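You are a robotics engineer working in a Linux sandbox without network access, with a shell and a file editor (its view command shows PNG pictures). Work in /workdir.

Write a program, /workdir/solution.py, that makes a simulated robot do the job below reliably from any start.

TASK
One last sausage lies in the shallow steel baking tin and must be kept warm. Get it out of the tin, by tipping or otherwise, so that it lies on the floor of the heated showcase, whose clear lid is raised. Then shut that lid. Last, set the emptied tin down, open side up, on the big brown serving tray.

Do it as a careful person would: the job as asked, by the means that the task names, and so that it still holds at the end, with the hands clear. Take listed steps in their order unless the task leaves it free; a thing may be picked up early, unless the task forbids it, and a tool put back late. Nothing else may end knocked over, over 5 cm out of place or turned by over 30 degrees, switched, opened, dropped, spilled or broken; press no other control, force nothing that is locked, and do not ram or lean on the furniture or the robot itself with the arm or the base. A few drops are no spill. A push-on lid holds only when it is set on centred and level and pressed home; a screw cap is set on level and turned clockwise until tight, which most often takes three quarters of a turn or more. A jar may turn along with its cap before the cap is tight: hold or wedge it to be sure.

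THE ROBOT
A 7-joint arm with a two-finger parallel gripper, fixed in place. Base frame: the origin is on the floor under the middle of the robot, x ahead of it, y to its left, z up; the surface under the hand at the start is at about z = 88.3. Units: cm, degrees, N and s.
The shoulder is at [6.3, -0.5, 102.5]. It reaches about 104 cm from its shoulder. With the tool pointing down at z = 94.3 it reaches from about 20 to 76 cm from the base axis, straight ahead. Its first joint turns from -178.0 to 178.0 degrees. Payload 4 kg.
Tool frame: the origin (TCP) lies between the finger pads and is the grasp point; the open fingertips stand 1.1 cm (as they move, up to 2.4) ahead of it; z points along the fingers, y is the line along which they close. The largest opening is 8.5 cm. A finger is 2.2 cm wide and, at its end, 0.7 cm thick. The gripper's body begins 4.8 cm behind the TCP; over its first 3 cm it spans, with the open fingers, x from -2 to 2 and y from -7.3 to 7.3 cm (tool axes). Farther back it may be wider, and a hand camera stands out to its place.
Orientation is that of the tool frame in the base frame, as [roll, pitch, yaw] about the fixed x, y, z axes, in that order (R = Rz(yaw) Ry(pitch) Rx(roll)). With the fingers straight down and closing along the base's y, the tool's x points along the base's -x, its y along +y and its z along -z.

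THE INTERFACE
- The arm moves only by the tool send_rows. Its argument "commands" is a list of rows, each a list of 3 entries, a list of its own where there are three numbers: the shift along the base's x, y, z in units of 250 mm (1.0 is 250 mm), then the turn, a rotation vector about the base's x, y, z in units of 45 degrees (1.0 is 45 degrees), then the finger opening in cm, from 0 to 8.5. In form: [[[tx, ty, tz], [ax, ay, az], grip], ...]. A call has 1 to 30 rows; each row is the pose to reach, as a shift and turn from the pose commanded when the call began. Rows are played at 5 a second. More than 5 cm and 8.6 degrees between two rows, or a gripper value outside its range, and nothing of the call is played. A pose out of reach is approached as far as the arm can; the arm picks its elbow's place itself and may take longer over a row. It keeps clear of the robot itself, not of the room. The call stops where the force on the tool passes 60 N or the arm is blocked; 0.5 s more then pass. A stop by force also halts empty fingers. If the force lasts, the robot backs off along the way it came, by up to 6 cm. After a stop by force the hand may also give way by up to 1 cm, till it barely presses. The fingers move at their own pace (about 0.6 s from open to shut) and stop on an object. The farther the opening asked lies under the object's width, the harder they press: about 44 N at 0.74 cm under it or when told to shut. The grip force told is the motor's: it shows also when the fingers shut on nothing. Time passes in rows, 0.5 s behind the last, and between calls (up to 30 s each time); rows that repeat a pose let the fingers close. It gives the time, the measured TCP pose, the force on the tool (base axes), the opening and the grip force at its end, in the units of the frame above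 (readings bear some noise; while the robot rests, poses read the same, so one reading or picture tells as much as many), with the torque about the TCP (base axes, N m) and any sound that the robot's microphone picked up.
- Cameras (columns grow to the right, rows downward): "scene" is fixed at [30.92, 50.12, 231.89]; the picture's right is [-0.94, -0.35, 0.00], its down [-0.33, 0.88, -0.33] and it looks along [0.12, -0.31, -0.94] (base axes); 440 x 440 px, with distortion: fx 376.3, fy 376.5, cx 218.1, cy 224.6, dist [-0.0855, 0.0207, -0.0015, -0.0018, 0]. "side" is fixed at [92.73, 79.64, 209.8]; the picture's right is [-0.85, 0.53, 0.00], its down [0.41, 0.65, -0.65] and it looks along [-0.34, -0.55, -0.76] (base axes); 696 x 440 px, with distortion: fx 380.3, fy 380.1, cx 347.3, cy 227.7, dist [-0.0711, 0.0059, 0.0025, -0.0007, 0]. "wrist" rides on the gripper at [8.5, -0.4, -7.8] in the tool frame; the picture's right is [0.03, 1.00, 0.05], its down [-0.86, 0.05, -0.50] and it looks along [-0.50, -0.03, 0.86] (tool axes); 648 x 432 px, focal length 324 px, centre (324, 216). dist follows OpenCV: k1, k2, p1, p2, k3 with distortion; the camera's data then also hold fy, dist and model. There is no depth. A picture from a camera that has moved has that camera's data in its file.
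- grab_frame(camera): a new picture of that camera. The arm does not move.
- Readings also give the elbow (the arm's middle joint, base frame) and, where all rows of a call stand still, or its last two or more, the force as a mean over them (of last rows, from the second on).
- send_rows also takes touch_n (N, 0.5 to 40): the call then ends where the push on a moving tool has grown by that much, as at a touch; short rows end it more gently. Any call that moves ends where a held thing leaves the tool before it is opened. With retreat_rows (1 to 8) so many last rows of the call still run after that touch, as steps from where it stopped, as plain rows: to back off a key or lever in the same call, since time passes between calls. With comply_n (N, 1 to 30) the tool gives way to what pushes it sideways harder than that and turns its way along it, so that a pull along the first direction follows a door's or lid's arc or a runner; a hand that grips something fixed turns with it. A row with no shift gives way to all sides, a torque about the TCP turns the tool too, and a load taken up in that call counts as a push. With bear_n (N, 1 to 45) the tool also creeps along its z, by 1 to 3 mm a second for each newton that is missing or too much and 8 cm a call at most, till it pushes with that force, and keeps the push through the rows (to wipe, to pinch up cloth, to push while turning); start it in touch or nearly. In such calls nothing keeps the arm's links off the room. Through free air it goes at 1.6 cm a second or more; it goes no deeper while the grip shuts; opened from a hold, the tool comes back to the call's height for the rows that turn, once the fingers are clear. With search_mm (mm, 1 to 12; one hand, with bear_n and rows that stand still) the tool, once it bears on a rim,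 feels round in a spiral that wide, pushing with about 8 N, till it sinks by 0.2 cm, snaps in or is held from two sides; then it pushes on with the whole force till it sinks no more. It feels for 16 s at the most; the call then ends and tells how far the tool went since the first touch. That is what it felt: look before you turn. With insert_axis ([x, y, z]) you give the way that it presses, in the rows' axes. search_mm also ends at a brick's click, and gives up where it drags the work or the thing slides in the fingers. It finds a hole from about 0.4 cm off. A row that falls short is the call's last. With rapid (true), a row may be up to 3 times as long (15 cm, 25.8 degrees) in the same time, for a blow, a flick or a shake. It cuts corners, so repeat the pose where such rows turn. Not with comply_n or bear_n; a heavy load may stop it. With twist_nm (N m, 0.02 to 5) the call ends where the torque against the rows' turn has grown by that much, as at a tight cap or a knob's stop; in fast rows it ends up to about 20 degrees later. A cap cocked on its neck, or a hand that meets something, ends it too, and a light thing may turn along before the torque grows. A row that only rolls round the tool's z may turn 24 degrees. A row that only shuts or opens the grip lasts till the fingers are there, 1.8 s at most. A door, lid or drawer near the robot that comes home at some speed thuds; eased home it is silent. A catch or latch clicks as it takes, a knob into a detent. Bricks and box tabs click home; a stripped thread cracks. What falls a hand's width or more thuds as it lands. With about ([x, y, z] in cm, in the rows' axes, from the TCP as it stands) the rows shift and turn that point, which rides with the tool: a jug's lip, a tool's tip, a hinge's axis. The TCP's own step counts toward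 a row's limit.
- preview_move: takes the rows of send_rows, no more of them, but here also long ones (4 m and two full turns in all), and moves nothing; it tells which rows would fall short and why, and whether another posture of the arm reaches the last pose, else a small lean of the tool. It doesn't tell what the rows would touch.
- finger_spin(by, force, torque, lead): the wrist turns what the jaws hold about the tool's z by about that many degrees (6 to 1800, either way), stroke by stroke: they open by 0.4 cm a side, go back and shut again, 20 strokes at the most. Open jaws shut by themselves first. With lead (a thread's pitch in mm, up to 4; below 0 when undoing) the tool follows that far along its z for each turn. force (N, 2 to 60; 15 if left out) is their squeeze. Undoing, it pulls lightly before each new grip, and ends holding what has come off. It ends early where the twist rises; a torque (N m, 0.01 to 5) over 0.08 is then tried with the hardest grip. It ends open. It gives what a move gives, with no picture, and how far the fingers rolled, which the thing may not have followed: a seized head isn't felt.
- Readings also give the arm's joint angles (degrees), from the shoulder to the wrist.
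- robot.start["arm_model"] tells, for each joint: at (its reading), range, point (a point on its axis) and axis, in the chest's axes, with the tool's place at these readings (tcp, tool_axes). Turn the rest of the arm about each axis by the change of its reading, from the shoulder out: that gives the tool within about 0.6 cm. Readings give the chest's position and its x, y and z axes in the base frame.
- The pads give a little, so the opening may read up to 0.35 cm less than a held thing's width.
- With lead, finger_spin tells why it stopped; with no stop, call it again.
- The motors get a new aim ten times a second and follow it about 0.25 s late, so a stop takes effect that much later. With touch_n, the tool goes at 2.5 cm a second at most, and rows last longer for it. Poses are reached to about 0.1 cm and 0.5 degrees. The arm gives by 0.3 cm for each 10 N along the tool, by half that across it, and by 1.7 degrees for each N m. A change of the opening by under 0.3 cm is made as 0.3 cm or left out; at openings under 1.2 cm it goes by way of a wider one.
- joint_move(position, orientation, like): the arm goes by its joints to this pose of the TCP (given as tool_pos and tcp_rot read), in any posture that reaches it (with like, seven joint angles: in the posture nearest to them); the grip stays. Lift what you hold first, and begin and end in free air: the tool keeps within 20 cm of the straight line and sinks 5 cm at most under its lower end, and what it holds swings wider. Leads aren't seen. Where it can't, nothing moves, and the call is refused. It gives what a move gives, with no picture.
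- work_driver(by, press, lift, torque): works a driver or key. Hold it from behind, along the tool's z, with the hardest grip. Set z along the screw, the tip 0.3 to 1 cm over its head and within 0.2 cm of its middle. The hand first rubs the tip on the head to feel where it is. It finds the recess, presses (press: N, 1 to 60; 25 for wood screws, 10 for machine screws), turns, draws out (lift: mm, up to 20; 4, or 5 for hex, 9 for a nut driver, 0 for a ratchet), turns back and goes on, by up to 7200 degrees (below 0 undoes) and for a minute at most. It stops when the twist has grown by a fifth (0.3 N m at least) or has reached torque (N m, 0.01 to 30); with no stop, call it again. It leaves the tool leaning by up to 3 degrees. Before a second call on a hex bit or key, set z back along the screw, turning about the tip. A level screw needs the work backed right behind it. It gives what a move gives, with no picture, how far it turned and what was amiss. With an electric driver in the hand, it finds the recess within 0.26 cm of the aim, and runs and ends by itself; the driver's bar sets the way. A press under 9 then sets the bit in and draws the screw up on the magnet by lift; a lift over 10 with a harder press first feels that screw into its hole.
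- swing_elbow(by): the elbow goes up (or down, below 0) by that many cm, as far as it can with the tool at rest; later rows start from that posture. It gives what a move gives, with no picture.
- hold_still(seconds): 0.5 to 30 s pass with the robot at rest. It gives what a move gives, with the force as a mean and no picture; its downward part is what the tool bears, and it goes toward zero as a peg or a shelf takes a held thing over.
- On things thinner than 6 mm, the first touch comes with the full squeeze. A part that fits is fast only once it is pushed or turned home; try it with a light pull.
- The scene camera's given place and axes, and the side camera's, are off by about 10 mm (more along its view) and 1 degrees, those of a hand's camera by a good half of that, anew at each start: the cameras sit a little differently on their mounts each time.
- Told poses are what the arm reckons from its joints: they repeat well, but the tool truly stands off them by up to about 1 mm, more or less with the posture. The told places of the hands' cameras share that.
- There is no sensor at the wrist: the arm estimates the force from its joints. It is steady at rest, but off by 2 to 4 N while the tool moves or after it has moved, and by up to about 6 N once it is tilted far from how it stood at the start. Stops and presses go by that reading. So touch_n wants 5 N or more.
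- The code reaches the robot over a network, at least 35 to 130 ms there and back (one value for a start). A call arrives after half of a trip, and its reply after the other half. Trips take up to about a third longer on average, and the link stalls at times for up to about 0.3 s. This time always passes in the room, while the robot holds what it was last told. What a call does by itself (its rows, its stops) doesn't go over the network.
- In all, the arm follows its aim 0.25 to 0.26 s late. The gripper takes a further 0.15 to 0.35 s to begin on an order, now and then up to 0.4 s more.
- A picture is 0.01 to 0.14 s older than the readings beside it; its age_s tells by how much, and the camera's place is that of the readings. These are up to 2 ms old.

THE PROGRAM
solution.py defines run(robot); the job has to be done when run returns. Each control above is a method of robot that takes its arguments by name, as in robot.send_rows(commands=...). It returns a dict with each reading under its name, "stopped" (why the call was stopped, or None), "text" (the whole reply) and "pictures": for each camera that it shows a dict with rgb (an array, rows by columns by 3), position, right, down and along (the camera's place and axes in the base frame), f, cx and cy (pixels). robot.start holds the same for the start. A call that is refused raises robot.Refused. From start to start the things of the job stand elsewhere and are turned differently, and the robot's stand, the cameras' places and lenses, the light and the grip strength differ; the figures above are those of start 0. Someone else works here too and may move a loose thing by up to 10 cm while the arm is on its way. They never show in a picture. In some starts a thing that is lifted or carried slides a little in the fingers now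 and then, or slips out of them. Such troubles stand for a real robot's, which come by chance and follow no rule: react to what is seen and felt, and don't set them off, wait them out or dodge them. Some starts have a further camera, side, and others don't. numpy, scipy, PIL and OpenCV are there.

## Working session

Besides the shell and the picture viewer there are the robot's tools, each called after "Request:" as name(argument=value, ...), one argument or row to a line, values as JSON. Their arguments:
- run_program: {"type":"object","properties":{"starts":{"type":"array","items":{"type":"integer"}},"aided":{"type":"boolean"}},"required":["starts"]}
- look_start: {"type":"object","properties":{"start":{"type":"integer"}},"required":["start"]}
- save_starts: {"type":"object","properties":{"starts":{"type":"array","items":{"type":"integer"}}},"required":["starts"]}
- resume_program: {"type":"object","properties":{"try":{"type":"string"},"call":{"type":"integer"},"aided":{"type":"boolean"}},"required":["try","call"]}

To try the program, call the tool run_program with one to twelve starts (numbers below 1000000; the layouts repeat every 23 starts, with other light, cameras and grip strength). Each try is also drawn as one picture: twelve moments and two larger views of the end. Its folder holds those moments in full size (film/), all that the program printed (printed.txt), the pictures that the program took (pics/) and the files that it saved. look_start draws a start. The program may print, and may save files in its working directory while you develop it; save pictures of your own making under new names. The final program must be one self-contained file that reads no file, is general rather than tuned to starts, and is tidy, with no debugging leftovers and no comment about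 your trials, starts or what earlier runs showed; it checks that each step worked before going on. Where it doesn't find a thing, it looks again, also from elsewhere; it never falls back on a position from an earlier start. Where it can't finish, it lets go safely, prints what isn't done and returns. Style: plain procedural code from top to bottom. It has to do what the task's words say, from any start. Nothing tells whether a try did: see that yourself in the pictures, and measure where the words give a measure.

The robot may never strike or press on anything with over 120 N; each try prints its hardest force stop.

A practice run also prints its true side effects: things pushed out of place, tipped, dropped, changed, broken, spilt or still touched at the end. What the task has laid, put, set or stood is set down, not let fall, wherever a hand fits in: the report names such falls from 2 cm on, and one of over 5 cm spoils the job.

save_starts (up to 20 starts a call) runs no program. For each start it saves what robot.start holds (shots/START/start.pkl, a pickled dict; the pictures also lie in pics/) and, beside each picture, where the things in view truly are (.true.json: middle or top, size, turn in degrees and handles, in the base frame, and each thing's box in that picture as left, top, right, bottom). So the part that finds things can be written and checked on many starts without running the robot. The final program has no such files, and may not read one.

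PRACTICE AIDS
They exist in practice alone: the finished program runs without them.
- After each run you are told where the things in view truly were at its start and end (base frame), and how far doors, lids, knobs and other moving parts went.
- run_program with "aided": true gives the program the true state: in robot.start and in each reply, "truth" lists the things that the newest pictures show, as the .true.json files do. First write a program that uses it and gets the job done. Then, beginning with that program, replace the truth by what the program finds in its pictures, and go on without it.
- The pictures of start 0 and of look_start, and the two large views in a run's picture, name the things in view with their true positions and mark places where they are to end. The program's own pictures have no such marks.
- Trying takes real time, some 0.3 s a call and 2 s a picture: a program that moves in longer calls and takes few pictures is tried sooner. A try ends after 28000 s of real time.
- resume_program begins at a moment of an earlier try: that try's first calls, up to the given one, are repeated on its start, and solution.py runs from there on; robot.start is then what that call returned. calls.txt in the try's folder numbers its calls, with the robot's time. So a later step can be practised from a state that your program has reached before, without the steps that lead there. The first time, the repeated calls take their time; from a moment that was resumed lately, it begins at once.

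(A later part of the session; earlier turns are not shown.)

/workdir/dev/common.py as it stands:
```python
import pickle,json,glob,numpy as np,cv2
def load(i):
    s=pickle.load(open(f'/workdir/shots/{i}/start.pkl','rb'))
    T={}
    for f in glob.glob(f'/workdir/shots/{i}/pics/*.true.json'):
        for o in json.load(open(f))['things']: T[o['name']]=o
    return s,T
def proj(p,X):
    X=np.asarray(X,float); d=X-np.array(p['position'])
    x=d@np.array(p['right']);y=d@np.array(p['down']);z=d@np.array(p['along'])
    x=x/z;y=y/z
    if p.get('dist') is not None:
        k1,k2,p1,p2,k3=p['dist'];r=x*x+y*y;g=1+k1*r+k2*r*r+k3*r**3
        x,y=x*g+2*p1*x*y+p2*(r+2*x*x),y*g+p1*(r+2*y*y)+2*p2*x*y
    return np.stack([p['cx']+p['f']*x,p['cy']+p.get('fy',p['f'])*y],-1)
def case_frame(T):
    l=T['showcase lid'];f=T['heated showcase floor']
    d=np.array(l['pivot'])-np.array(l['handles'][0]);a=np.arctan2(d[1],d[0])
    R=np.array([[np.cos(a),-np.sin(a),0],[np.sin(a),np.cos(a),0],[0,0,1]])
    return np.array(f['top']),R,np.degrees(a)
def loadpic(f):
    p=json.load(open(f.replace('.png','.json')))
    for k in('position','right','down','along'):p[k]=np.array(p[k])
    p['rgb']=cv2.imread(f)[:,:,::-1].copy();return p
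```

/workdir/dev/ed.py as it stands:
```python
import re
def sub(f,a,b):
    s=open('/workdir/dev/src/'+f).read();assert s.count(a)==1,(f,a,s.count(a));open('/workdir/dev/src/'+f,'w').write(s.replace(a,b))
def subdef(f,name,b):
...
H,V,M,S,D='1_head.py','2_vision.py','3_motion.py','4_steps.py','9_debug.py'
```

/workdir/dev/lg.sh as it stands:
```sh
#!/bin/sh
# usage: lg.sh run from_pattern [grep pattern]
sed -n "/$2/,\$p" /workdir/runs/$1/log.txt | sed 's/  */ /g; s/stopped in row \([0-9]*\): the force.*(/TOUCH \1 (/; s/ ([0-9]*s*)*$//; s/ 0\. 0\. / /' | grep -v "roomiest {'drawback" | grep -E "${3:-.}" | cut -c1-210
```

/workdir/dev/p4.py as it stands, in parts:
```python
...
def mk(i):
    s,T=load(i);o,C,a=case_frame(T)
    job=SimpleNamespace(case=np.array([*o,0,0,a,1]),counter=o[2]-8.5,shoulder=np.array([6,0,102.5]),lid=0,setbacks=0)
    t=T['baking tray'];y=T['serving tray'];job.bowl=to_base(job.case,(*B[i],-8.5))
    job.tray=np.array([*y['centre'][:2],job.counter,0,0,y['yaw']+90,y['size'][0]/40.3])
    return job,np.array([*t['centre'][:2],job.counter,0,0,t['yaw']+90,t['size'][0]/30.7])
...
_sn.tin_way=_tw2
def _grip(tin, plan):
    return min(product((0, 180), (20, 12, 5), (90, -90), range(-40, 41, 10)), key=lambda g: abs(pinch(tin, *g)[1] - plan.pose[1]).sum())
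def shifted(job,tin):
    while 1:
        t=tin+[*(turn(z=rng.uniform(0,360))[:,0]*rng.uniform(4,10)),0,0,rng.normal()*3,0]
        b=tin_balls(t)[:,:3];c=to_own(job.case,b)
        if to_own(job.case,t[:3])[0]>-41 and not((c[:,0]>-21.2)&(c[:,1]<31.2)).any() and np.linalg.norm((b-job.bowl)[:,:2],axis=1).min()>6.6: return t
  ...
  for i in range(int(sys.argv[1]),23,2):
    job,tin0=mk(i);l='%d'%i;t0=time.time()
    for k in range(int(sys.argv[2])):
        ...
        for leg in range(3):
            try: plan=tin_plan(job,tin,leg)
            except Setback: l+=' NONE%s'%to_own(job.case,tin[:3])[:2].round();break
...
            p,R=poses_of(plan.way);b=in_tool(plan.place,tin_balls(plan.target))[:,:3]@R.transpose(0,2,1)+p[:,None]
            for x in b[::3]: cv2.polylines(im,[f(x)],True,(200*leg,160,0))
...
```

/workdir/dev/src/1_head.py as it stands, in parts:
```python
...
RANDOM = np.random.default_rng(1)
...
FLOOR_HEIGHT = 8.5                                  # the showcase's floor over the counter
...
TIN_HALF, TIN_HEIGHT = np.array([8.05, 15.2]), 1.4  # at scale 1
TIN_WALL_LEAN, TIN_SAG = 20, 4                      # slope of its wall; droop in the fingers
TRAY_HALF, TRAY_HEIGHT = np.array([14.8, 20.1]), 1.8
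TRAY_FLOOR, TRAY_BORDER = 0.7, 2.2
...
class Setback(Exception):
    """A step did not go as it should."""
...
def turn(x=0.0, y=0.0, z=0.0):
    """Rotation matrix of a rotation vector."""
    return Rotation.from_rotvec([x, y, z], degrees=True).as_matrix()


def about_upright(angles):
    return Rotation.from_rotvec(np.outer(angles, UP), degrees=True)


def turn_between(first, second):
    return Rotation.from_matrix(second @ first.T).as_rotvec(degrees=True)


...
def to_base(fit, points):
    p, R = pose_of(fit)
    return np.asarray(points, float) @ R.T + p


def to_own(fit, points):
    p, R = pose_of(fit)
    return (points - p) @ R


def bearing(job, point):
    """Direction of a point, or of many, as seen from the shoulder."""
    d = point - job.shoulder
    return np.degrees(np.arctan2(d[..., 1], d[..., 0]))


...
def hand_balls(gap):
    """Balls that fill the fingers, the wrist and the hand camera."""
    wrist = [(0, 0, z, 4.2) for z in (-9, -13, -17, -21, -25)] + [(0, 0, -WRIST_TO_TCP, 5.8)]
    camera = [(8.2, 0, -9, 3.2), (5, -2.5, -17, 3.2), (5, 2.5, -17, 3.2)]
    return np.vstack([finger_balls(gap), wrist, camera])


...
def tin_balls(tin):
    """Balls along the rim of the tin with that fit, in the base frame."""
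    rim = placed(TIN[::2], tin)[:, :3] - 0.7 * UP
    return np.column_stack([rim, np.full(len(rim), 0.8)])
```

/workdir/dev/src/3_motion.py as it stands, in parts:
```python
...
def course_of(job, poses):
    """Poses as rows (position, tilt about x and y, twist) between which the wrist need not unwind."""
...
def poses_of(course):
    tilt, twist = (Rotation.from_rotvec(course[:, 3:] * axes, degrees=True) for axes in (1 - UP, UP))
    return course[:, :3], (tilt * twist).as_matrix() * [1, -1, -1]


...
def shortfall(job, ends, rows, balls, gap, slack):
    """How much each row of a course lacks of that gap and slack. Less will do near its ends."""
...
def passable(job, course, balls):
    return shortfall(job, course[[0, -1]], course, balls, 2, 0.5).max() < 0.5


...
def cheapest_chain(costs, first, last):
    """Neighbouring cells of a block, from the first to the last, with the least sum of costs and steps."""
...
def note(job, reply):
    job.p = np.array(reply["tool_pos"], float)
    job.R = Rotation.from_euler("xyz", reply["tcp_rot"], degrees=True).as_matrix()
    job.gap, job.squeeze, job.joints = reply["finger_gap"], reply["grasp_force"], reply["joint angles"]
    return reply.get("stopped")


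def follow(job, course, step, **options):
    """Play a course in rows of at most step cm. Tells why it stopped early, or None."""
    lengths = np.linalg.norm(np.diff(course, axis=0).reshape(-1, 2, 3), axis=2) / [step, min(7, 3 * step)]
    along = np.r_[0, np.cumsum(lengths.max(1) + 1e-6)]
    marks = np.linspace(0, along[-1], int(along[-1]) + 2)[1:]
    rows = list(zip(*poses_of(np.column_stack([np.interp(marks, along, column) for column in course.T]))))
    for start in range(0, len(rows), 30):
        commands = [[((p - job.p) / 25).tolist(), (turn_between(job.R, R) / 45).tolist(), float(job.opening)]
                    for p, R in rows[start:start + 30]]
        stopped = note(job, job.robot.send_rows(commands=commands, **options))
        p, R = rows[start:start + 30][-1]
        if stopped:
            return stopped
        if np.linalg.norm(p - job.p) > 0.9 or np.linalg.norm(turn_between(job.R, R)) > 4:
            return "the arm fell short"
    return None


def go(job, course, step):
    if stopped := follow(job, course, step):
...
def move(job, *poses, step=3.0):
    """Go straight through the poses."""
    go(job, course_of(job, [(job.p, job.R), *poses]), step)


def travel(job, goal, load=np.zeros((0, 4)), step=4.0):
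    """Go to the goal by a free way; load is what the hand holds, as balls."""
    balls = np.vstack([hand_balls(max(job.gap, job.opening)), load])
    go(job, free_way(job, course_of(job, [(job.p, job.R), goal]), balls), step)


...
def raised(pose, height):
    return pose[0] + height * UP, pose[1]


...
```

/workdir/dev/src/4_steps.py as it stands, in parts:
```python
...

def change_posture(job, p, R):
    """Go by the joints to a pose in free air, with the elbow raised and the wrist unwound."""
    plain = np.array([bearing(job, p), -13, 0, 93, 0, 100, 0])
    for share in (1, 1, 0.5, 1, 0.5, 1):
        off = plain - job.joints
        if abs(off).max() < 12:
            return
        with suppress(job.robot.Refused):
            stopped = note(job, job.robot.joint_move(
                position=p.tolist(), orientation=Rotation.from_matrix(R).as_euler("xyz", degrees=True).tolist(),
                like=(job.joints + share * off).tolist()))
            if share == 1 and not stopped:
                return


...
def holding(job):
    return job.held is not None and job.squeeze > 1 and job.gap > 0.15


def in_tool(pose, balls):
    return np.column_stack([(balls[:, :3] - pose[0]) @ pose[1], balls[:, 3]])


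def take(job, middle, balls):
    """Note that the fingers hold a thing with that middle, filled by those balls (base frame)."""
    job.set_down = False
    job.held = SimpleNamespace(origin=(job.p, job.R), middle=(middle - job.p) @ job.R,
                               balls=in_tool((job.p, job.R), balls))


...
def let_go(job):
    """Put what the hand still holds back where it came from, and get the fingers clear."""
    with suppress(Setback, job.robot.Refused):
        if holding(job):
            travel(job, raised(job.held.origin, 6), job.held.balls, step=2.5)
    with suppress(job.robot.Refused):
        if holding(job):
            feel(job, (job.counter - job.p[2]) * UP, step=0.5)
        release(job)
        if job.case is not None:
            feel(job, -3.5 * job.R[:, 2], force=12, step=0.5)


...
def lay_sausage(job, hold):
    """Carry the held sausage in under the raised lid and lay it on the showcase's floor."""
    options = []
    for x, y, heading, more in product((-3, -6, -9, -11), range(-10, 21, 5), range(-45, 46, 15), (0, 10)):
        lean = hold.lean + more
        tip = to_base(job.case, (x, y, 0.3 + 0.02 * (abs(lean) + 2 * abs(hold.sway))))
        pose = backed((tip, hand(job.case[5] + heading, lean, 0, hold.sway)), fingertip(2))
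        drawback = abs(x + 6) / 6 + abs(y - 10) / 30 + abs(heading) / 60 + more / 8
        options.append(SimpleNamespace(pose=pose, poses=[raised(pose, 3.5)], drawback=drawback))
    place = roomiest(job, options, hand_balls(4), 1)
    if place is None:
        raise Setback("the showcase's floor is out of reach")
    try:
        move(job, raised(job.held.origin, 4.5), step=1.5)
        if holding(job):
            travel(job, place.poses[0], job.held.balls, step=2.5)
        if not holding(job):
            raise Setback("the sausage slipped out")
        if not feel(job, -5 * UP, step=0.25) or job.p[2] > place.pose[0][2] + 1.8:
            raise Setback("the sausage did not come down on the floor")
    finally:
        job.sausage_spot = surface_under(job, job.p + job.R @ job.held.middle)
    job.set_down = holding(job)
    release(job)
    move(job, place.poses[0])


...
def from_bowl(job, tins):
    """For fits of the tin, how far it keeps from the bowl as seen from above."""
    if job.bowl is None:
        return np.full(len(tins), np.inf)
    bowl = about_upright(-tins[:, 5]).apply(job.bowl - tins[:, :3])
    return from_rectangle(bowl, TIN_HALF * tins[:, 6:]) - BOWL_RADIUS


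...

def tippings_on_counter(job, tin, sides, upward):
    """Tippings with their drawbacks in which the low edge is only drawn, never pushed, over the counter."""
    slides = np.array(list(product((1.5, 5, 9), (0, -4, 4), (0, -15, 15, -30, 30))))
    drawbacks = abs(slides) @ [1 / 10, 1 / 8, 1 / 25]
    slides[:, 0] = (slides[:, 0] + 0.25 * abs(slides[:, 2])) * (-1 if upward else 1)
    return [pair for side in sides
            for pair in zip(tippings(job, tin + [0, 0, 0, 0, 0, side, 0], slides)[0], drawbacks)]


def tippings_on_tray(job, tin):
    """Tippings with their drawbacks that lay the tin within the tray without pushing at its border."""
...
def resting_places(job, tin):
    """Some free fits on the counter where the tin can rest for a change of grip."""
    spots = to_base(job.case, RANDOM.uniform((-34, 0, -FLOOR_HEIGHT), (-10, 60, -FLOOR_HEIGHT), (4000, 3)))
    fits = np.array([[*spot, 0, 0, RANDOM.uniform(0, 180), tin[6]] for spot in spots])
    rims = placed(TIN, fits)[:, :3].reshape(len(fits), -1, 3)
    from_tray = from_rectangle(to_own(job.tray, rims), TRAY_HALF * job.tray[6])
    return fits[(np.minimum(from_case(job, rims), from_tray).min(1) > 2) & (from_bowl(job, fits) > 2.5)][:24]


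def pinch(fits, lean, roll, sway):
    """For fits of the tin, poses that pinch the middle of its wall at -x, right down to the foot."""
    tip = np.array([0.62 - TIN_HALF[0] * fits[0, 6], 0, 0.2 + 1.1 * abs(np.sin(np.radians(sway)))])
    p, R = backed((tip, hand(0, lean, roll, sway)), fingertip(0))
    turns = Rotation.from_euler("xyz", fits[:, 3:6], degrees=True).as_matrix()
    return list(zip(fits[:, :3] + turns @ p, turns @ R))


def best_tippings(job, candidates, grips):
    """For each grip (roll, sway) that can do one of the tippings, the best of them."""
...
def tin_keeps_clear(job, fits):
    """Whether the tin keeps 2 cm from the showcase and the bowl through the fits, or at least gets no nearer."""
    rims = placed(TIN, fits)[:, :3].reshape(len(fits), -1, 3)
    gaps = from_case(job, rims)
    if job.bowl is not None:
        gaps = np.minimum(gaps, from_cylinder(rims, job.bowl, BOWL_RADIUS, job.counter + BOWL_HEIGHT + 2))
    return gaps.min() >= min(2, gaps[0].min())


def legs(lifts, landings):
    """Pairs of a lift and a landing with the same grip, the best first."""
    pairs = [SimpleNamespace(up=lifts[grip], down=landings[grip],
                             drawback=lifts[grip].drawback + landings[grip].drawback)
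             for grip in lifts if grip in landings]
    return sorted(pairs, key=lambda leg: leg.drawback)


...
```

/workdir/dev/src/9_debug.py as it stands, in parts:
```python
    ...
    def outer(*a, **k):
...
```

View /workdir/dev/out/m.png

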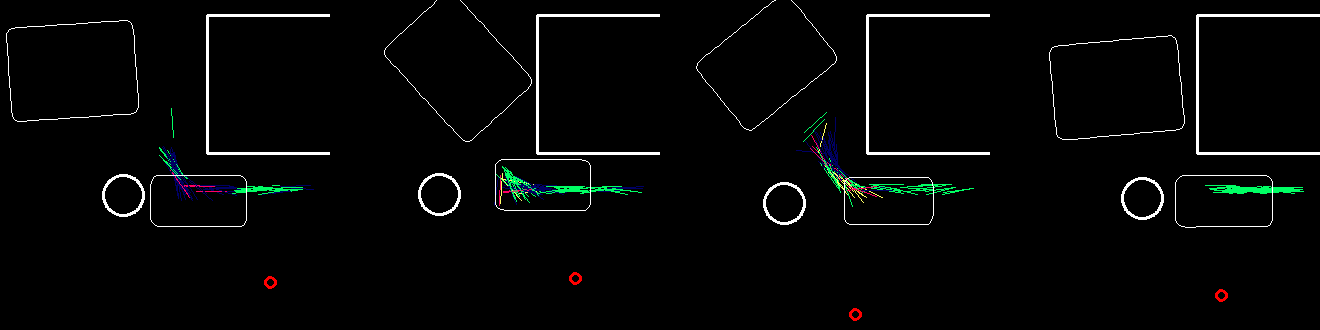

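```bash
cd /workdir/dev && python3 - <<'E'
from ed import *
sub(S,"""    spots = to_base(job.case, RANDOM.uniform((-34, 0, -FLOOR_HEIGHT), (-10, 60, -FLOOR_HEIGHT), (4000, 3)))
""","""    front = np.clip(to_own(job.case, tin[:3])[0] - 1.5, -38, -35)
    spots = to_base(job.case, RANDOM.uniform((front, 5, -FLOOR_HEIGHT), (-10, 60, -FLOOR_HEIGHT), (4000, 3)))
""")
sub(S,"> 2.5)][:24]","> 2.5)][:50]")
sub(S,"keeps 2 cm from the showcase and the bowl through the fits, or at least gets no nearer","keeps off the showcase and the bowl through the fits, or at least gets no nearer")
sub(S,"min(2, gaps[0].min())","min(1.3, gaps[0].min())")
subdef(S,'tin_way','''
def tin_way(job, leg):
    """A course that carries the tilted tin low over the counter, and how far it passes from the bowl.

    It is sought on a grid of the tin's place along the showcase's axes and of its turn.
    """
    def at(cells):
        x, y, yaw = ((cells - first) * spacing).T
        shift, turned = np.column_stack([x, y, 0 * x]) @ axes.T, about_upright(yaw)
        tcp = start[:3] + shift + turned.apply(ends[0, :3] - start[:3])
        return (start + np.column_stack([shift, np.outer(yaw, [0, 0, 1, 0])]),
                np.column_stack([tcp, turned.apply(ends[0, 3:])[:, :2], ends[0, 5] + yaw]))

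    start, axes = leg.up.fits[-1], turn(z=job.case[5])
    ends = course_of(job, [leg.up.poses[-1], leg.down.poses[-1]])
    span = np.array([*((leg.down.fits[-1] - start)[:3] @ axes)[:2], ends[1, 5] - ends[0, 5]])
    spacing, margin = np.array([2, 2, 9]), np.array([6, 6, 9])
    count = np.round(span / spacing).astype(int)
    first, shape = margin + np.maximum(0, -count), 2 * margin + abs(count) + 1
    fits, course = at(np.indices(shape).reshape(3, -1).T)
    balls = np.vstack([hand_balls(0.5), in_tool(leg.up.poses[-1], tin_balls(start))])
    lack = np.concatenate([shortfall(job, ends, part, balls, 3, 1.5) for part in np.array_split(course, 30)])
    over_edge = min(-37, to_own(job.case, start[:3])[0]) - to_own(job.case, fits[:, :3])[:, 0]
    costs = (5 * lack ** 2 + 1000 * np.maximum(0, lack - 0.8) + np.maximum(0, over_edge) ** 2
             + 0.5 * np.maximum(0, 1.5 - from_bowl(job, fits)) ** 2)
    chain = cheapest_chain(costs.reshape(shape), first, first + count)
    fits, course = at(gaussian_filter1d(chain.astype(float), 1, axis=0))
    course = np.vstack([ends[0], course[1:-1], ends[1]])
    if not passable(job, course, balls):
        raise Setback("found no free way for the tin")
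    return course, from_bowl(job, fits).min()
''')
subdef(S,'tin_plan','''
def best_leg(job, candidates):
    """Of the most promising legs, the best one for which there is a way, or None."""
    best = None
    for leg in sorted(candidates, key=lambda leg: leg.drawback)[:5]:
        if best is None or leg.drawback < best.drawback - 0.5:
            with suppress(Setback):
                leg.way, beside_bowl = tin_way(job, leg)
                leg.drawback += 0.6 * max(0, -1 - beside_bowl)
                best = leg if best is None or leg.drawback < best.drawback else best
    return best


def tin_plan(job, tin, rests):
    """The leg that brings the tin to the tray or, where one grip will not do, to a place for another."""
    lifts = best_tippings(job, tippings_on_counter(job, tin, True), GRIPS)
    landings = best_tippings(job, tippings_on_tray(job, tin), GRIPS)
    direct = best_leg(job, legs(lifts, landings))
    if direct and direct.drawback < 8 + 10 * rests:
        return direct
    detours = []
    for place in resting_places(job, tin):
        for onward in legs(best_tippings(job, tippings_on_counter(job, place, True), landings), landings)[:1]:
            for leg in legs(lifts, best_tippings(job, tippings_on_counter(job, place, False), lifts))[:1]:
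                leg.drawback += onward.drawback
                detours.append(leg)
    plans = [leg for leg in (direct, best_leg(job, detours)) if leg]
    if not plans:
        raise Setback("no grip on the tin reaches the tray")
    return min(plans, key=lambda leg: leg.drawback)
''')
sub(S,"def tippings_on_counter(job, tin, sides, upward)","def tippings_on_counter(job, tin, upward)")
sub(S,"for side in sides\n","for side in (0, 180)\n")
sub(H,"TIN_WALL_LEAN, TIN_SAG = 20, 4                      # slope of its wall; droop in the fingers\n","TIN_WALL_LEAN = 20\nGRIPS = list(product((90, -90), range(-50, 51, 10)))  # roll and sway of the hand on that wall\n")
s=open('p4.py').read()
s=s[:s.index("def _grip")]+'''def _grip(t):
    return min(product((20, 10), (90, -90), range(-50, 51, 10)), key=lambda g: abs(pinch(t.fits, *g)[0][1] - t.poses[0][1]).sum())
'''+s[s.index("def shifted"):]
s=s.replace("""l+=' %s:%.0f'%(_grip(tin,plan),plan.beside);tin=plan.target""","""l+=' %s%s:%.0f d%.0f'%('F' if plan.up.fits[0,5]!=tin[5] else '',_grip(plan.up),plan.beside,plan.drawback);tin=plan.down.fits[0]-[0,0,1.3,0,0,0,0]""")
s=s.replace("in_tool(plan.place,tin_balls(plan.target))","in_tool(plan.up.poses[-1],tin_balls(plan.up.fits[-1]))").replace("job,tin0=mk(i);","job,tin0=mk(i);job.tilt=float(sys.argv[3]);")
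open('p4.py','w').write(s)
E
(OMP_NUM_THREADS=1 python3 p4.py 0 2 56 > out/a.txt 2>&1 &  OMP_NUM_THREADS=1 python3 p4.py 1 2 56 > out/b.txt 2>&1; wait); cat out/a.txt out/b.txt | sed 's/, /,/g' | sort -n
```

```text
0 | (20,-90,0):8 d7 F(20,90,-30):10 d4 | F(10,90,-30):10 d4 19s
1 | F(20,90,40):2 d8 F(20,90,-50):9 d4 | (20,-90,0):3 d8 F(20,90,-50):5 d5 26s
2 | (10,-90,50):1 d5 | (10,-90,50):0 d5 12s
3 | (10,-90,30):-8 d10 | (10,-90,20):-7 d11 34s
4 | F(20,90,10):3 d10 F(10,-90,40):0 d7 | F(10,90,-30):2 d9 29s
5 | (20,90,30):1 d7 F(20,90,-50):5 d3 | F(20,90,10):-0 d7 (20,90,-30):3 d4 25s
6 | (10,-90,30):2 d5 | (20,90,30):0 d6 10s
7 | (10,90,0):0 d9 F(10,-90,20):1 d4 | (10,-90,-10):4 d8 (20,-90,20):2 d4 20s
8 | F(20,90,10):4 d9 F(20,90,-40):9 d5 | F(10,90,-40):4 d6 16s
9 | F(20,90,-10):2 d10 F(20,-90,30):3 d8 | (20,-90,10):4 d10 (20,-90,30):7 d7 28s
10 | F(20,90,10):11 d8 F(10,-90,40):2 d5 | (10,-90,40):4 d5 17s
11 | (10,-90,30):1 d8 | (10,-90,30):1 d7 15s
12 | (10,-90,30):2 d6 | (20,-90,30):1 d7 8s
13 | F(20,-90,20):3 d5 | (10,-90,20):-0 d3 7s
14 | (10,90,-10):4 d10 (20,90,-40):7 d7 | (20,-90,-20):0 d10 (20,90,-50):7 d6 21s
15 | (10,-90,50):1 d4 | (10,-90,50):1 d5 8s
16 | F(10,-90,30):1 d3 | (10,90,-20):1 d4 9s
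17 | F(20,-90,20):4 d2 | F(20,90,-20):4 d1 9s
18 | F(20,90,10):-2 d9 (10,90,-50):4 d6 | F(20,-90,10):6 d9 F(20,90,-50):9 d6 25s
19 | (10,-90,10):1 d12 F(10,-90,50):1 d8 | NONE[-31.  29.] 16s
20 | (10,90,-50):1 d7 | (10,90,-50):1 d6 8s
21 | (10,-90,50):2 d6 | (10,-90,40):3 d5 7s
22 | (10,-90,40):1 d4 | (10,-90,50):1 d5 8s
```

```bash
cd /workdir/dev && python3 - <<'E'
from ed import *
subdef(M,'follow','''
def follow(job, course, step, **options):
    """Play a course in rows of at most step cm. Tells why it stopped early, or None."""
    lengths = np.linalg.norm(np.diff(course, axis=0).reshape(-1, 2, 3), axis=2) / [step, min(7, 3 * step)]
    along = np.r_[0, np.cumsum(lengths.max(1) + 1e-6)]
    marks = np.linspace(0, along[-1], int(along[-1]) + 2)[1:]
    poses = list(zip(*poses_of(np.column_stack([np.interp(marks, along, column) for column in course.T]))))
    for start in range(0, len(poses), 30):
        part = poses[start:start + 30]
        commands = [[((p - job.p) / 25).tolist(), (turn_between(job.R, R) / 45).tolist(), float(job.opening)]
                    for p, R in part]
        stopped = note(job, job.robot.send_rows(commands=commands, **options))
        misses = [max(np.linalg.norm(p - job.p), np.linalg.norm(turn_between(job.R, R)) / 4.5) for p, R in part]
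        if job.held:
            job.held.trail += part[:np.argmin(misses) + 1]
        if stopped or misses[-1] > 0.9:
            return stopped or "the arm fell short"
    return None
''')
sub(S,"""SimpleNamespace(origin=(job.p, job.R), middle=(middle - job.p) @ job.R,
                               balls=in_tool((job.p, job.R), balls))""","""SimpleNamespace(trail=[], middle=(middle - job.p) @ job.R, balls=in_tool((job.p, job.R), balls))""")
sub(S,"""        if holding(job):
            travel(job, raised(job.held.origin, 6), job.held.balls, step=2.5)""","""        if holding(job) and job.held.trail:
            move(job, *job.held.trail[::-1], step=1.5)""")
sub(S,"move(job, raised(job.held.origin, 4.5), step=1.5)","move(job, raised((job.p, job.R), 4.5), step=1.5)")
subdef(S,'change_posture','''
def change_posture(job, *poses):
    """Raise the elbow and unwind the wrist, going by the joints to the first of the poses that allows it."""
    for p, R in poses * 2:
        plain = np.array([bearing(job, p), -13, 0, 93, 0, 100, 0])
        if abs(plain - job.joints).max() < 12:
            return
        angles = Rotation.from_matrix(R).as_euler("xyz", degrees=True)
        with suppress(job.robot.Refused):
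            reply = job.robot.joint_move(position=p.tolist(), orientation=angles.tolist(), like=plain.tolist())
            if not note(job, reply):
                return
''')
E
git diff --no-index --stat src_bak1 src | tail -1; grep -h -c joint_move ../runs/01[01]_start*/calls.txt | tr '\n' ' '; echo; for r in ../runs/01[01]_start*; do head -8 $r/calls.txt | awk '{printf "%s ", substr($4,1,5)} ' ; grep -m2 follow $r/log.txt | sed 's/.* q//; s/  */ /g' | tr '\n' ' '; echo; done; ./lg.sh 011_start66 "t" "fit_case|search showcase"
```

```text
2 2 3 4 5 2 3 7 7 3 4 1 4 8 4 1 3 4 
send_ send_ send_ grab_ send_ grab_ send_ grab_  [ -8 -14 -5 94 -1 100 2] | (9s)  [ 4 -28 -14 97 -13 86 13] | (12s) 
send_ joint send_ send_ grab_ send_ grab_ send_  [-139 16 -149 93 8 100 -10] | (10s)  [ 10 -28 -12 97 -9 86 7] | (11s) 
send_ send_ joint send_ send_ grab_ send_ grab_  [-24 -14 -15 94 -4 100 8] | (15s)  [ 6 -27 -14 97 -5 85 -3] | (12s) 
send_ joint send_ send_ grab_ send_ grab_ send_  [-83 -26 -42 93 -18 106 39] | (10s)  [ 9 -28 -13 97 -8 85 4] | (11s) 
send_ send_ joint send_ send_ grab_ send_ grab_  [ 15 -14 10 94 3 100 -5] | (14s)  [ -8 -23 -21 94 9 89 -42] | (12s) 
send_ send_ joint send_ send_ grab_ send_ grab_  [-23 -14 -15 94 -4 100 8] | (15s)  [ 12 -28 -12 97 -10 86 10] | (12s) 
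send_ joint send_ send_ grab_ send_ grab_ send_  [-140 16 -150 93 8 100 -10] | (12s)  [ 9 -28 -12 97 -9 85 7] | (15s) 
send_ send_ joint send_ send_ grab_ send_ grab_  [ 24 -15 16 94 4 100 -8] | (13s)  [ 9 -28 -13 97 -8 85 4] | (13s) 
send_ send_ joint send_ send_ grab_ send_ grab_  [-25 -14 -16 93 -4 100 8] | (14s)  [ 6 -27 -14 97 -5 85 -3] | (10s) 
send_ joint send_ send_ grab_ send_ grab_ send_  [ 23 -15 15 94 4 100 -7] | (12s)  [ 9 -28 -13 97 -8 85 4] | (12s) 
send_ joint send_ send_ grab_ send_ grab_ send_  [-83 -26 -42 93 -18 106 39] | (11s)  [ 7 -28 -14 97 -8 85 2] | (12s) 
send_ send_ joint send_ send_ send_ grab_ grab_  [ 23 -15 15 95 4 100 -8] | (14s)  [ 20 -27 -8 97 -16 88 29] | (11s) 
send_ joint send_ send_ grab_ send_ grab_ send_  [-83 -26 -42 93 -18 106 39] | (10s)  [ 10 -28 -12 97 -9 85 6] | (13s) 
send_ send_ joint send_ send_ grab_ send_ grab_  [ 14 -14 9 94 2 100 -4] | (16s)  [ -8 -23 -21 94 9 89 -42] | (12s) 
send_ send_ joint send_ send_ grab_ send_ grab_  [-24 -14 -16 94 -4 100 8] | (15s)  [ 5 -28 -14 97 -5 85 -5] | (12s) 
send_ joint send_ send_ send_ grab_ grab_ send_  [-83 -26 -42 93 -18 106 39] | (13s)  [ 20 -26 -8 97 -18 89 33] | (15s) 
send_ send_ joint send_ send_ grab_ send_ grab_  [-23 -14 -15 94 -4 100 8] | (15s)  [ 11 -28 -12 97 -11 86 12] | (13s) 
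send_ joint send_ send_ grab_ send_ grab_ send_  [ 31 -16 20 94 5 100 -11] | (11s)  [ -7 -24 -21 94 8 88 -39] | (12s) 
t37 fit_case_and_mount [ 30.69 -71.59 96.98 -48.58 1. ] [-0.29 0.11 -1.27 0.32 -0.79 0.26] [30.9, -71.6, 96.8]
t57 search showcase lid [ 38.1 -79.99 133.38 0. -2.65 -48.58 1. ] 0.27 TRUE 70.4bash: git: command not found
```

```bash
cd /workdir/dev; wc src/*; cat src/1_head.py; cat mk.sh; cat ed.py
```

```text
  200  1098  7995 src/1_head.py
  230  1470 11354 src/2_vision.py
  211  1288 10164 src/3_motion.py
  591  3422 27543 src/4_steps.py
   65   413  3097 src/9_debug.py
   23   177  1350 src/x1.py
   30   221  1935 src/x2.py
   16   117  1066 src/x3.py
 1366  8206 64504 total
"""Lay the sausage in the heated showcase, shut the lid and set the tin on the serving tray.

Lengths are in cm, angles in degrees. A "pose" is a pair (position, rotation matrix). A "fit" is
the vector [x, y, z, roll, pitch, yaw, scale] that puts the outline of a thing where it is seen.
The showcase's own frame lies on its floor, x towards its back wall and y to the left.
"""
from contextlib import suppress
from itertools import product
from types import SimpleNamespace

import cv2
import numpy as np
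from scipy.ndimage import gaussian_filter1d, grey_erosion, map_coordinates
from scipy.optimize import least_squares
from scipy.spatial.transform import Rotation

UP = np.array([0.0, 0.0, 1.0])
RANDOM = np.random.default_rng(1)

UPPER_ARM, FOREARM, WRIST_TO_TCP = 42.1, 31.4, 31.0
WRIST_NEAREST, WRIST_FARTHEST = 25.8, 72.4          # from the shoulder
CAMERA_PLACE, CAMERA_ALONG = np.array([8.5, 0, -7.8]), np.array([-0.5, 0, 0.866])  # in tool axes
MAST, MAST_RADIUS = np.array([-4.5, 17.5]), 4.5      # on the robot's stand
CARRY_HEIGHT = 4.5                                  # of the tin's lowest edge

COUNTER_ABOUT = 88.3                                # where the search for its height begins
FLOOR_HEIGHT = 8.5                                  # the showcase's floor over the counter
HINGE = np.array([11.2, 0.0, 36.4])
HANDLE = np.array([-34.23, 0.0, -19.45])            # from the hinge, with the lid shut
LID_PROFILE = np.array([(0, 0), (-11, -1.8), (-21.3, -7), (-28.8, -14.6), (-32, -22.8)])
CASE_BOXES = np.array([
    [(-21, -31, -8.5), (25, 31, 0)],                # base
    [(-24.5, -24, -5.5), (-21, -20, -1.5)],         # heat dial
    [(-21, -31, 0), (-19.6, 31, 12.6)],             # front glass
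    [(-21, 29.5, 0), (-11, 31.6, 24)],              # side panes
    [(-11, 29.5, 0), (25, 31.6, 36.5)],
    [(-21, -31.6, 0), (-11, -29.5, 24)],
    [(-11, -31.6, 0), (25, -29.5, 36.5)],
    [(10.5, -31, 34.5), (25, 31, 37)],              # roof
    [(24, -31, 0), (25, 31, 36)]])                  # back wall

TIN_HALF, TIN_HEIGHT = np.array([8.05, 15.2]), 1.4  # at scale 1
TIN_WALL_LEAN = 20
GRIPS = list(product((90, -90), range(-50, 51, 10)))  # roll and sway of the hand on that wall
TRAY_HALF, TRAY_HEIGHT = np.array([14.8, 20.1]), 1.8
TRAY_FLOOR, TRAY_BORDER = 0.7, 2.2
BOWL_RADIUS, BOWL_HEIGHT = 6.6, 5.5


class Setback(Exception):
    """A step did not go as it should."""


# ---------------------------------------------------------------- geometry

def unit(v):
    return v / np.maximum(np.linalg.norm(v, axis=-1, keepdims=True), 1e-9)


def wrap(angle):
    return (angle + 180) % 360 - 180


def turn(x=0.0, y=0.0, z=0.0):
    """Rotation matrix of a rotation vector."""
    return Rotation.from_rotvec([x, y, z], degrees=True).as_matrix()


def about_upright(angles):
    return Rotation.from_rotvec(np.outer(angles, UP), degrees=True)


def turn_between(first, second):
    return Rotation.from_matrix(second @ first.T).as_rotvec(degrees=True)


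def hand(heading, lean, roll=0.0, sway=0.0):
    """Tool axes for fingers that lean from straight down towards heading and sway to its left.

    With no roll the camera is on the side of the heading and the fingers close across it.
    """
    return turn(z=heading) @ turn(y=-lean) @ turn(x=180 + sway) @ turn(z=roll)


def pose_of(fit):
    return fit[:3], Rotation.from_euler("xyz", fit[3:6], degrees=True).as_matrix()


def to_base(fit, points):
    p, R = pose_of(fit)
    return np.asarray(points, float) @ R.T + p


def to_own(fit, points):
    p, R = pose_of(fit)
    return (points - p) @ R


def bearing(job, point):
    """Direction of a point, or of many, as seen from the shoulder."""
    d = point - job.shoulder
    return np.degrees(np.arctan2(d[..., 1], d[..., 0]))


def around(job, direction, radius, height):
    """The point in that direction from the shoulder, so far out and so high over the counter."""
    return turn(z=direction) @ [radius, 0, 0] + [*job.shoulder[:2], job.counter + height]


def in_case(job, point):
    """Whether a point is straight over the showcase's floor."""
    return bool((abs(to_own(job.case, point)[:2] - [2, 0]) < [22, 30]).all())


def surface_under(job, point):
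    return np.array([*point[:2], job.case[2] if in_case(job, point) else job.counter])


def lid_fit(job, angle):
    return np.array([*to_base(job.case, HINGE), 0, angle, job.case[5], 1])


def fingertip(gap):
    """How far the fingertips stand ahead of the TCP."""
    return 2.4 - 1.3 * (gap / 8.5) ** 3


def finger_balls(gap):
    """Balls (x, y, z, radius) that fill both fingers, in tool axes."""
    y, z = gap / 2, fingertip(gap)
    one = np.array([(-0.6, y + 0.4, z - 0.5, 0.6), (0.6, y + 0.4, z - 0.5, 0.6),
                    (0, y + 0.6, z - 1.7, 1.2), (0, y + 0.9, z - 3.3, 1.5), (0, y + 1.4, z - 5.2, 2.0),
                    (0, 0.6 * y + 2.8, -5.8, 2.3), (0, 0.5 * y + 1, -5.8, 2.2)])
    return np.vstack([one, one * [1, -1, 1, 1]])


def hand_balls(gap):
    """Balls that fill the fingers, the wrist and the hand camera."""
    wrist = [(0, 0, z, 4.2) for z in (-9, -13, -17, -21, -25)] + [(0, 0, -WRIST_TO_TCP, 5.8)]
    camera = [(8.2, 0, -9, 3.2), (5, -2.5, -17, 3.2), (5, 2.5, -17, 3.2)]
    return np.vstack([finger_balls(gap), wrist, camera])


# ---------------------------------------------------------------- outlines of the things

def edge(corners, sided=False, spacing=2.0, radius=0.0):
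    """Rows (point, direction, radius, sided) along a line. A sided edge is brighter on its left."""
    corners = np.array(corners, float)
    rows = []
    for a, b in zip(corners, corners[1:]):
        count = max(1, round(np.linalg.norm(b - a) / spacing))
        rows += [[*(a + (b - a) * (k + 0.5) / count), *unit(b - a), radius, sided] for k in range(count)]
    return np.array(rows)


def dark_bar(ends, radius, spacing):
    return np.vstack([edge(ends, True, spacing, radius), edge(ends[::-1], True, spacing, radius)])


def rounded_rim(half, radius, height):
    """The corners of a rounded rectangle, clockwise as seen from above."""
    points = []
    for quarter, signs in enumerate([(1, 1), (-1, 1), (-1, -1), (1, -1)]):
        for angle in np.radians(90 * quarter + np.linspace(0, 90, 5)):
            points.append([*((half - radius) * signs + radius * np.array([np.cos(angle), np.sin(angle)])),
                           height])
    return (points + points[:1])[::-1]


def front_panel(left, right, low, high):
    """The corners of a rectangle on the showcase's front, anticlockwise."""
    return [(-21, left, low), (-21, right, low), (-21, right, high), (-21, left, high), (-21, left, low)]


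CASE_SHARP = np.vstack([
    edge(front_panel(31, -31, -7, 0), True, 2.5),
    edge(front_panel(-4.57, -11.43, -4.86, -2.14)[::-1], True, 1.4),            # clock display
    edge([(24, 31, 30), (24, 31, 0), (24, -31, 0), (24, -31, 30)], True, 3.5),  # back wall
    *[dark_bar([(-18, y, 13.7), (8, y, 32.3)], 0.86, 2.5) for y in (-30.7, 30.7)]])
CASE_WHOLE = np.vstack([
    CASE_SHARP,
    *[edge([(25, 31, z), (-21, 31, z)], spacing=4) for z in (-7, 0)],
    edge([(-20.5, 31, 12), (-20.5, -31, 12)], spacing=4),
    edge([(11, 31, 36), (25, 31, 36), (25, -31, 36), (11, -31, 36), (11, 31, 36)], spacing=5)])
LID = np.vstack([
    dark_bar([HANDLE + (0, -6.5, 0), HANDLE + (0, 6.5, 0)], 0.5, 1.0),
    *[dark_bar([HANDLE + (1.1, y, -0.45), HANDLE + (3, y, -1.2)], 0.5, 0.4) for y in (-8, 8)],
    *[edge([(x, y, z) for x, z in LID_PROFILE[1:]], spacing=2) for y in (-30, 30)]])
TIN = edge(rounded_rim(TIN_HALF, 2.6, TIN_HEIGHT), spacing=1.8)
TRAY = edge(rounded_rim(TRAY_HALF, 2.5, TRAY_HEIGHT), True)
BOWL = edge([(BOWL_RADIUS * np.cos(a), BOWL_RADIUS * np.sin(a), BOWL_HEIGHT)
             for a in np.linspace(0, 2 * np.pi, 33)])


def tin_balls(tin):
    """Balls along the rim of the tin with that fit, in the base frame."""
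    rim = placed(TIN[::2], tin)[:, :3] - 0.7 * UP
    return np.column_stack([rim, np.full(len(rim), 0.8)])


#!/bin/sh
cd /workdir/dev/src
if [ "$1" = final ]; then cat 1_head.py 2_vision.py 3_motion.py 4_steps.py > /workdir/solution.py
else cat 1_head.py 2_vision.py 3_motion.py 4_steps.py 9_debug.py $1 > /workdir/solution.py; fi
python3 -m pyflakes /workdir/solution.py 2>/dev/null; python3 -c "import ast;ast.parse(open('/workdir/solution.py').read())"; wc -l /workdir/solution.py
import re
def sub(f,a,b):
    s=open('/workdir/dev/src/'+f).read();assert s.count(a)==1,(f,a,s.count(a));open('/workdir/dev/src/'+f,'w').write(s.replace(a,b))
def subdef(f,name,b):
    s=open('/workdir/dev/src/'+f).read();m=re.search(r'^def %s\(.*?(?=^def |^# ---|\Z)'%name,s,re.S|re.M);open('/workdir/dev/src/'+f,'w').write(s[:m.start()]+(b.strip('\n')+'\n\n\n' if b else '')+s[m.end():])
H,V,M,S,D='1_head.py','2_vision.py','3_motion.py','4_steps.py','9_debug.py'
```

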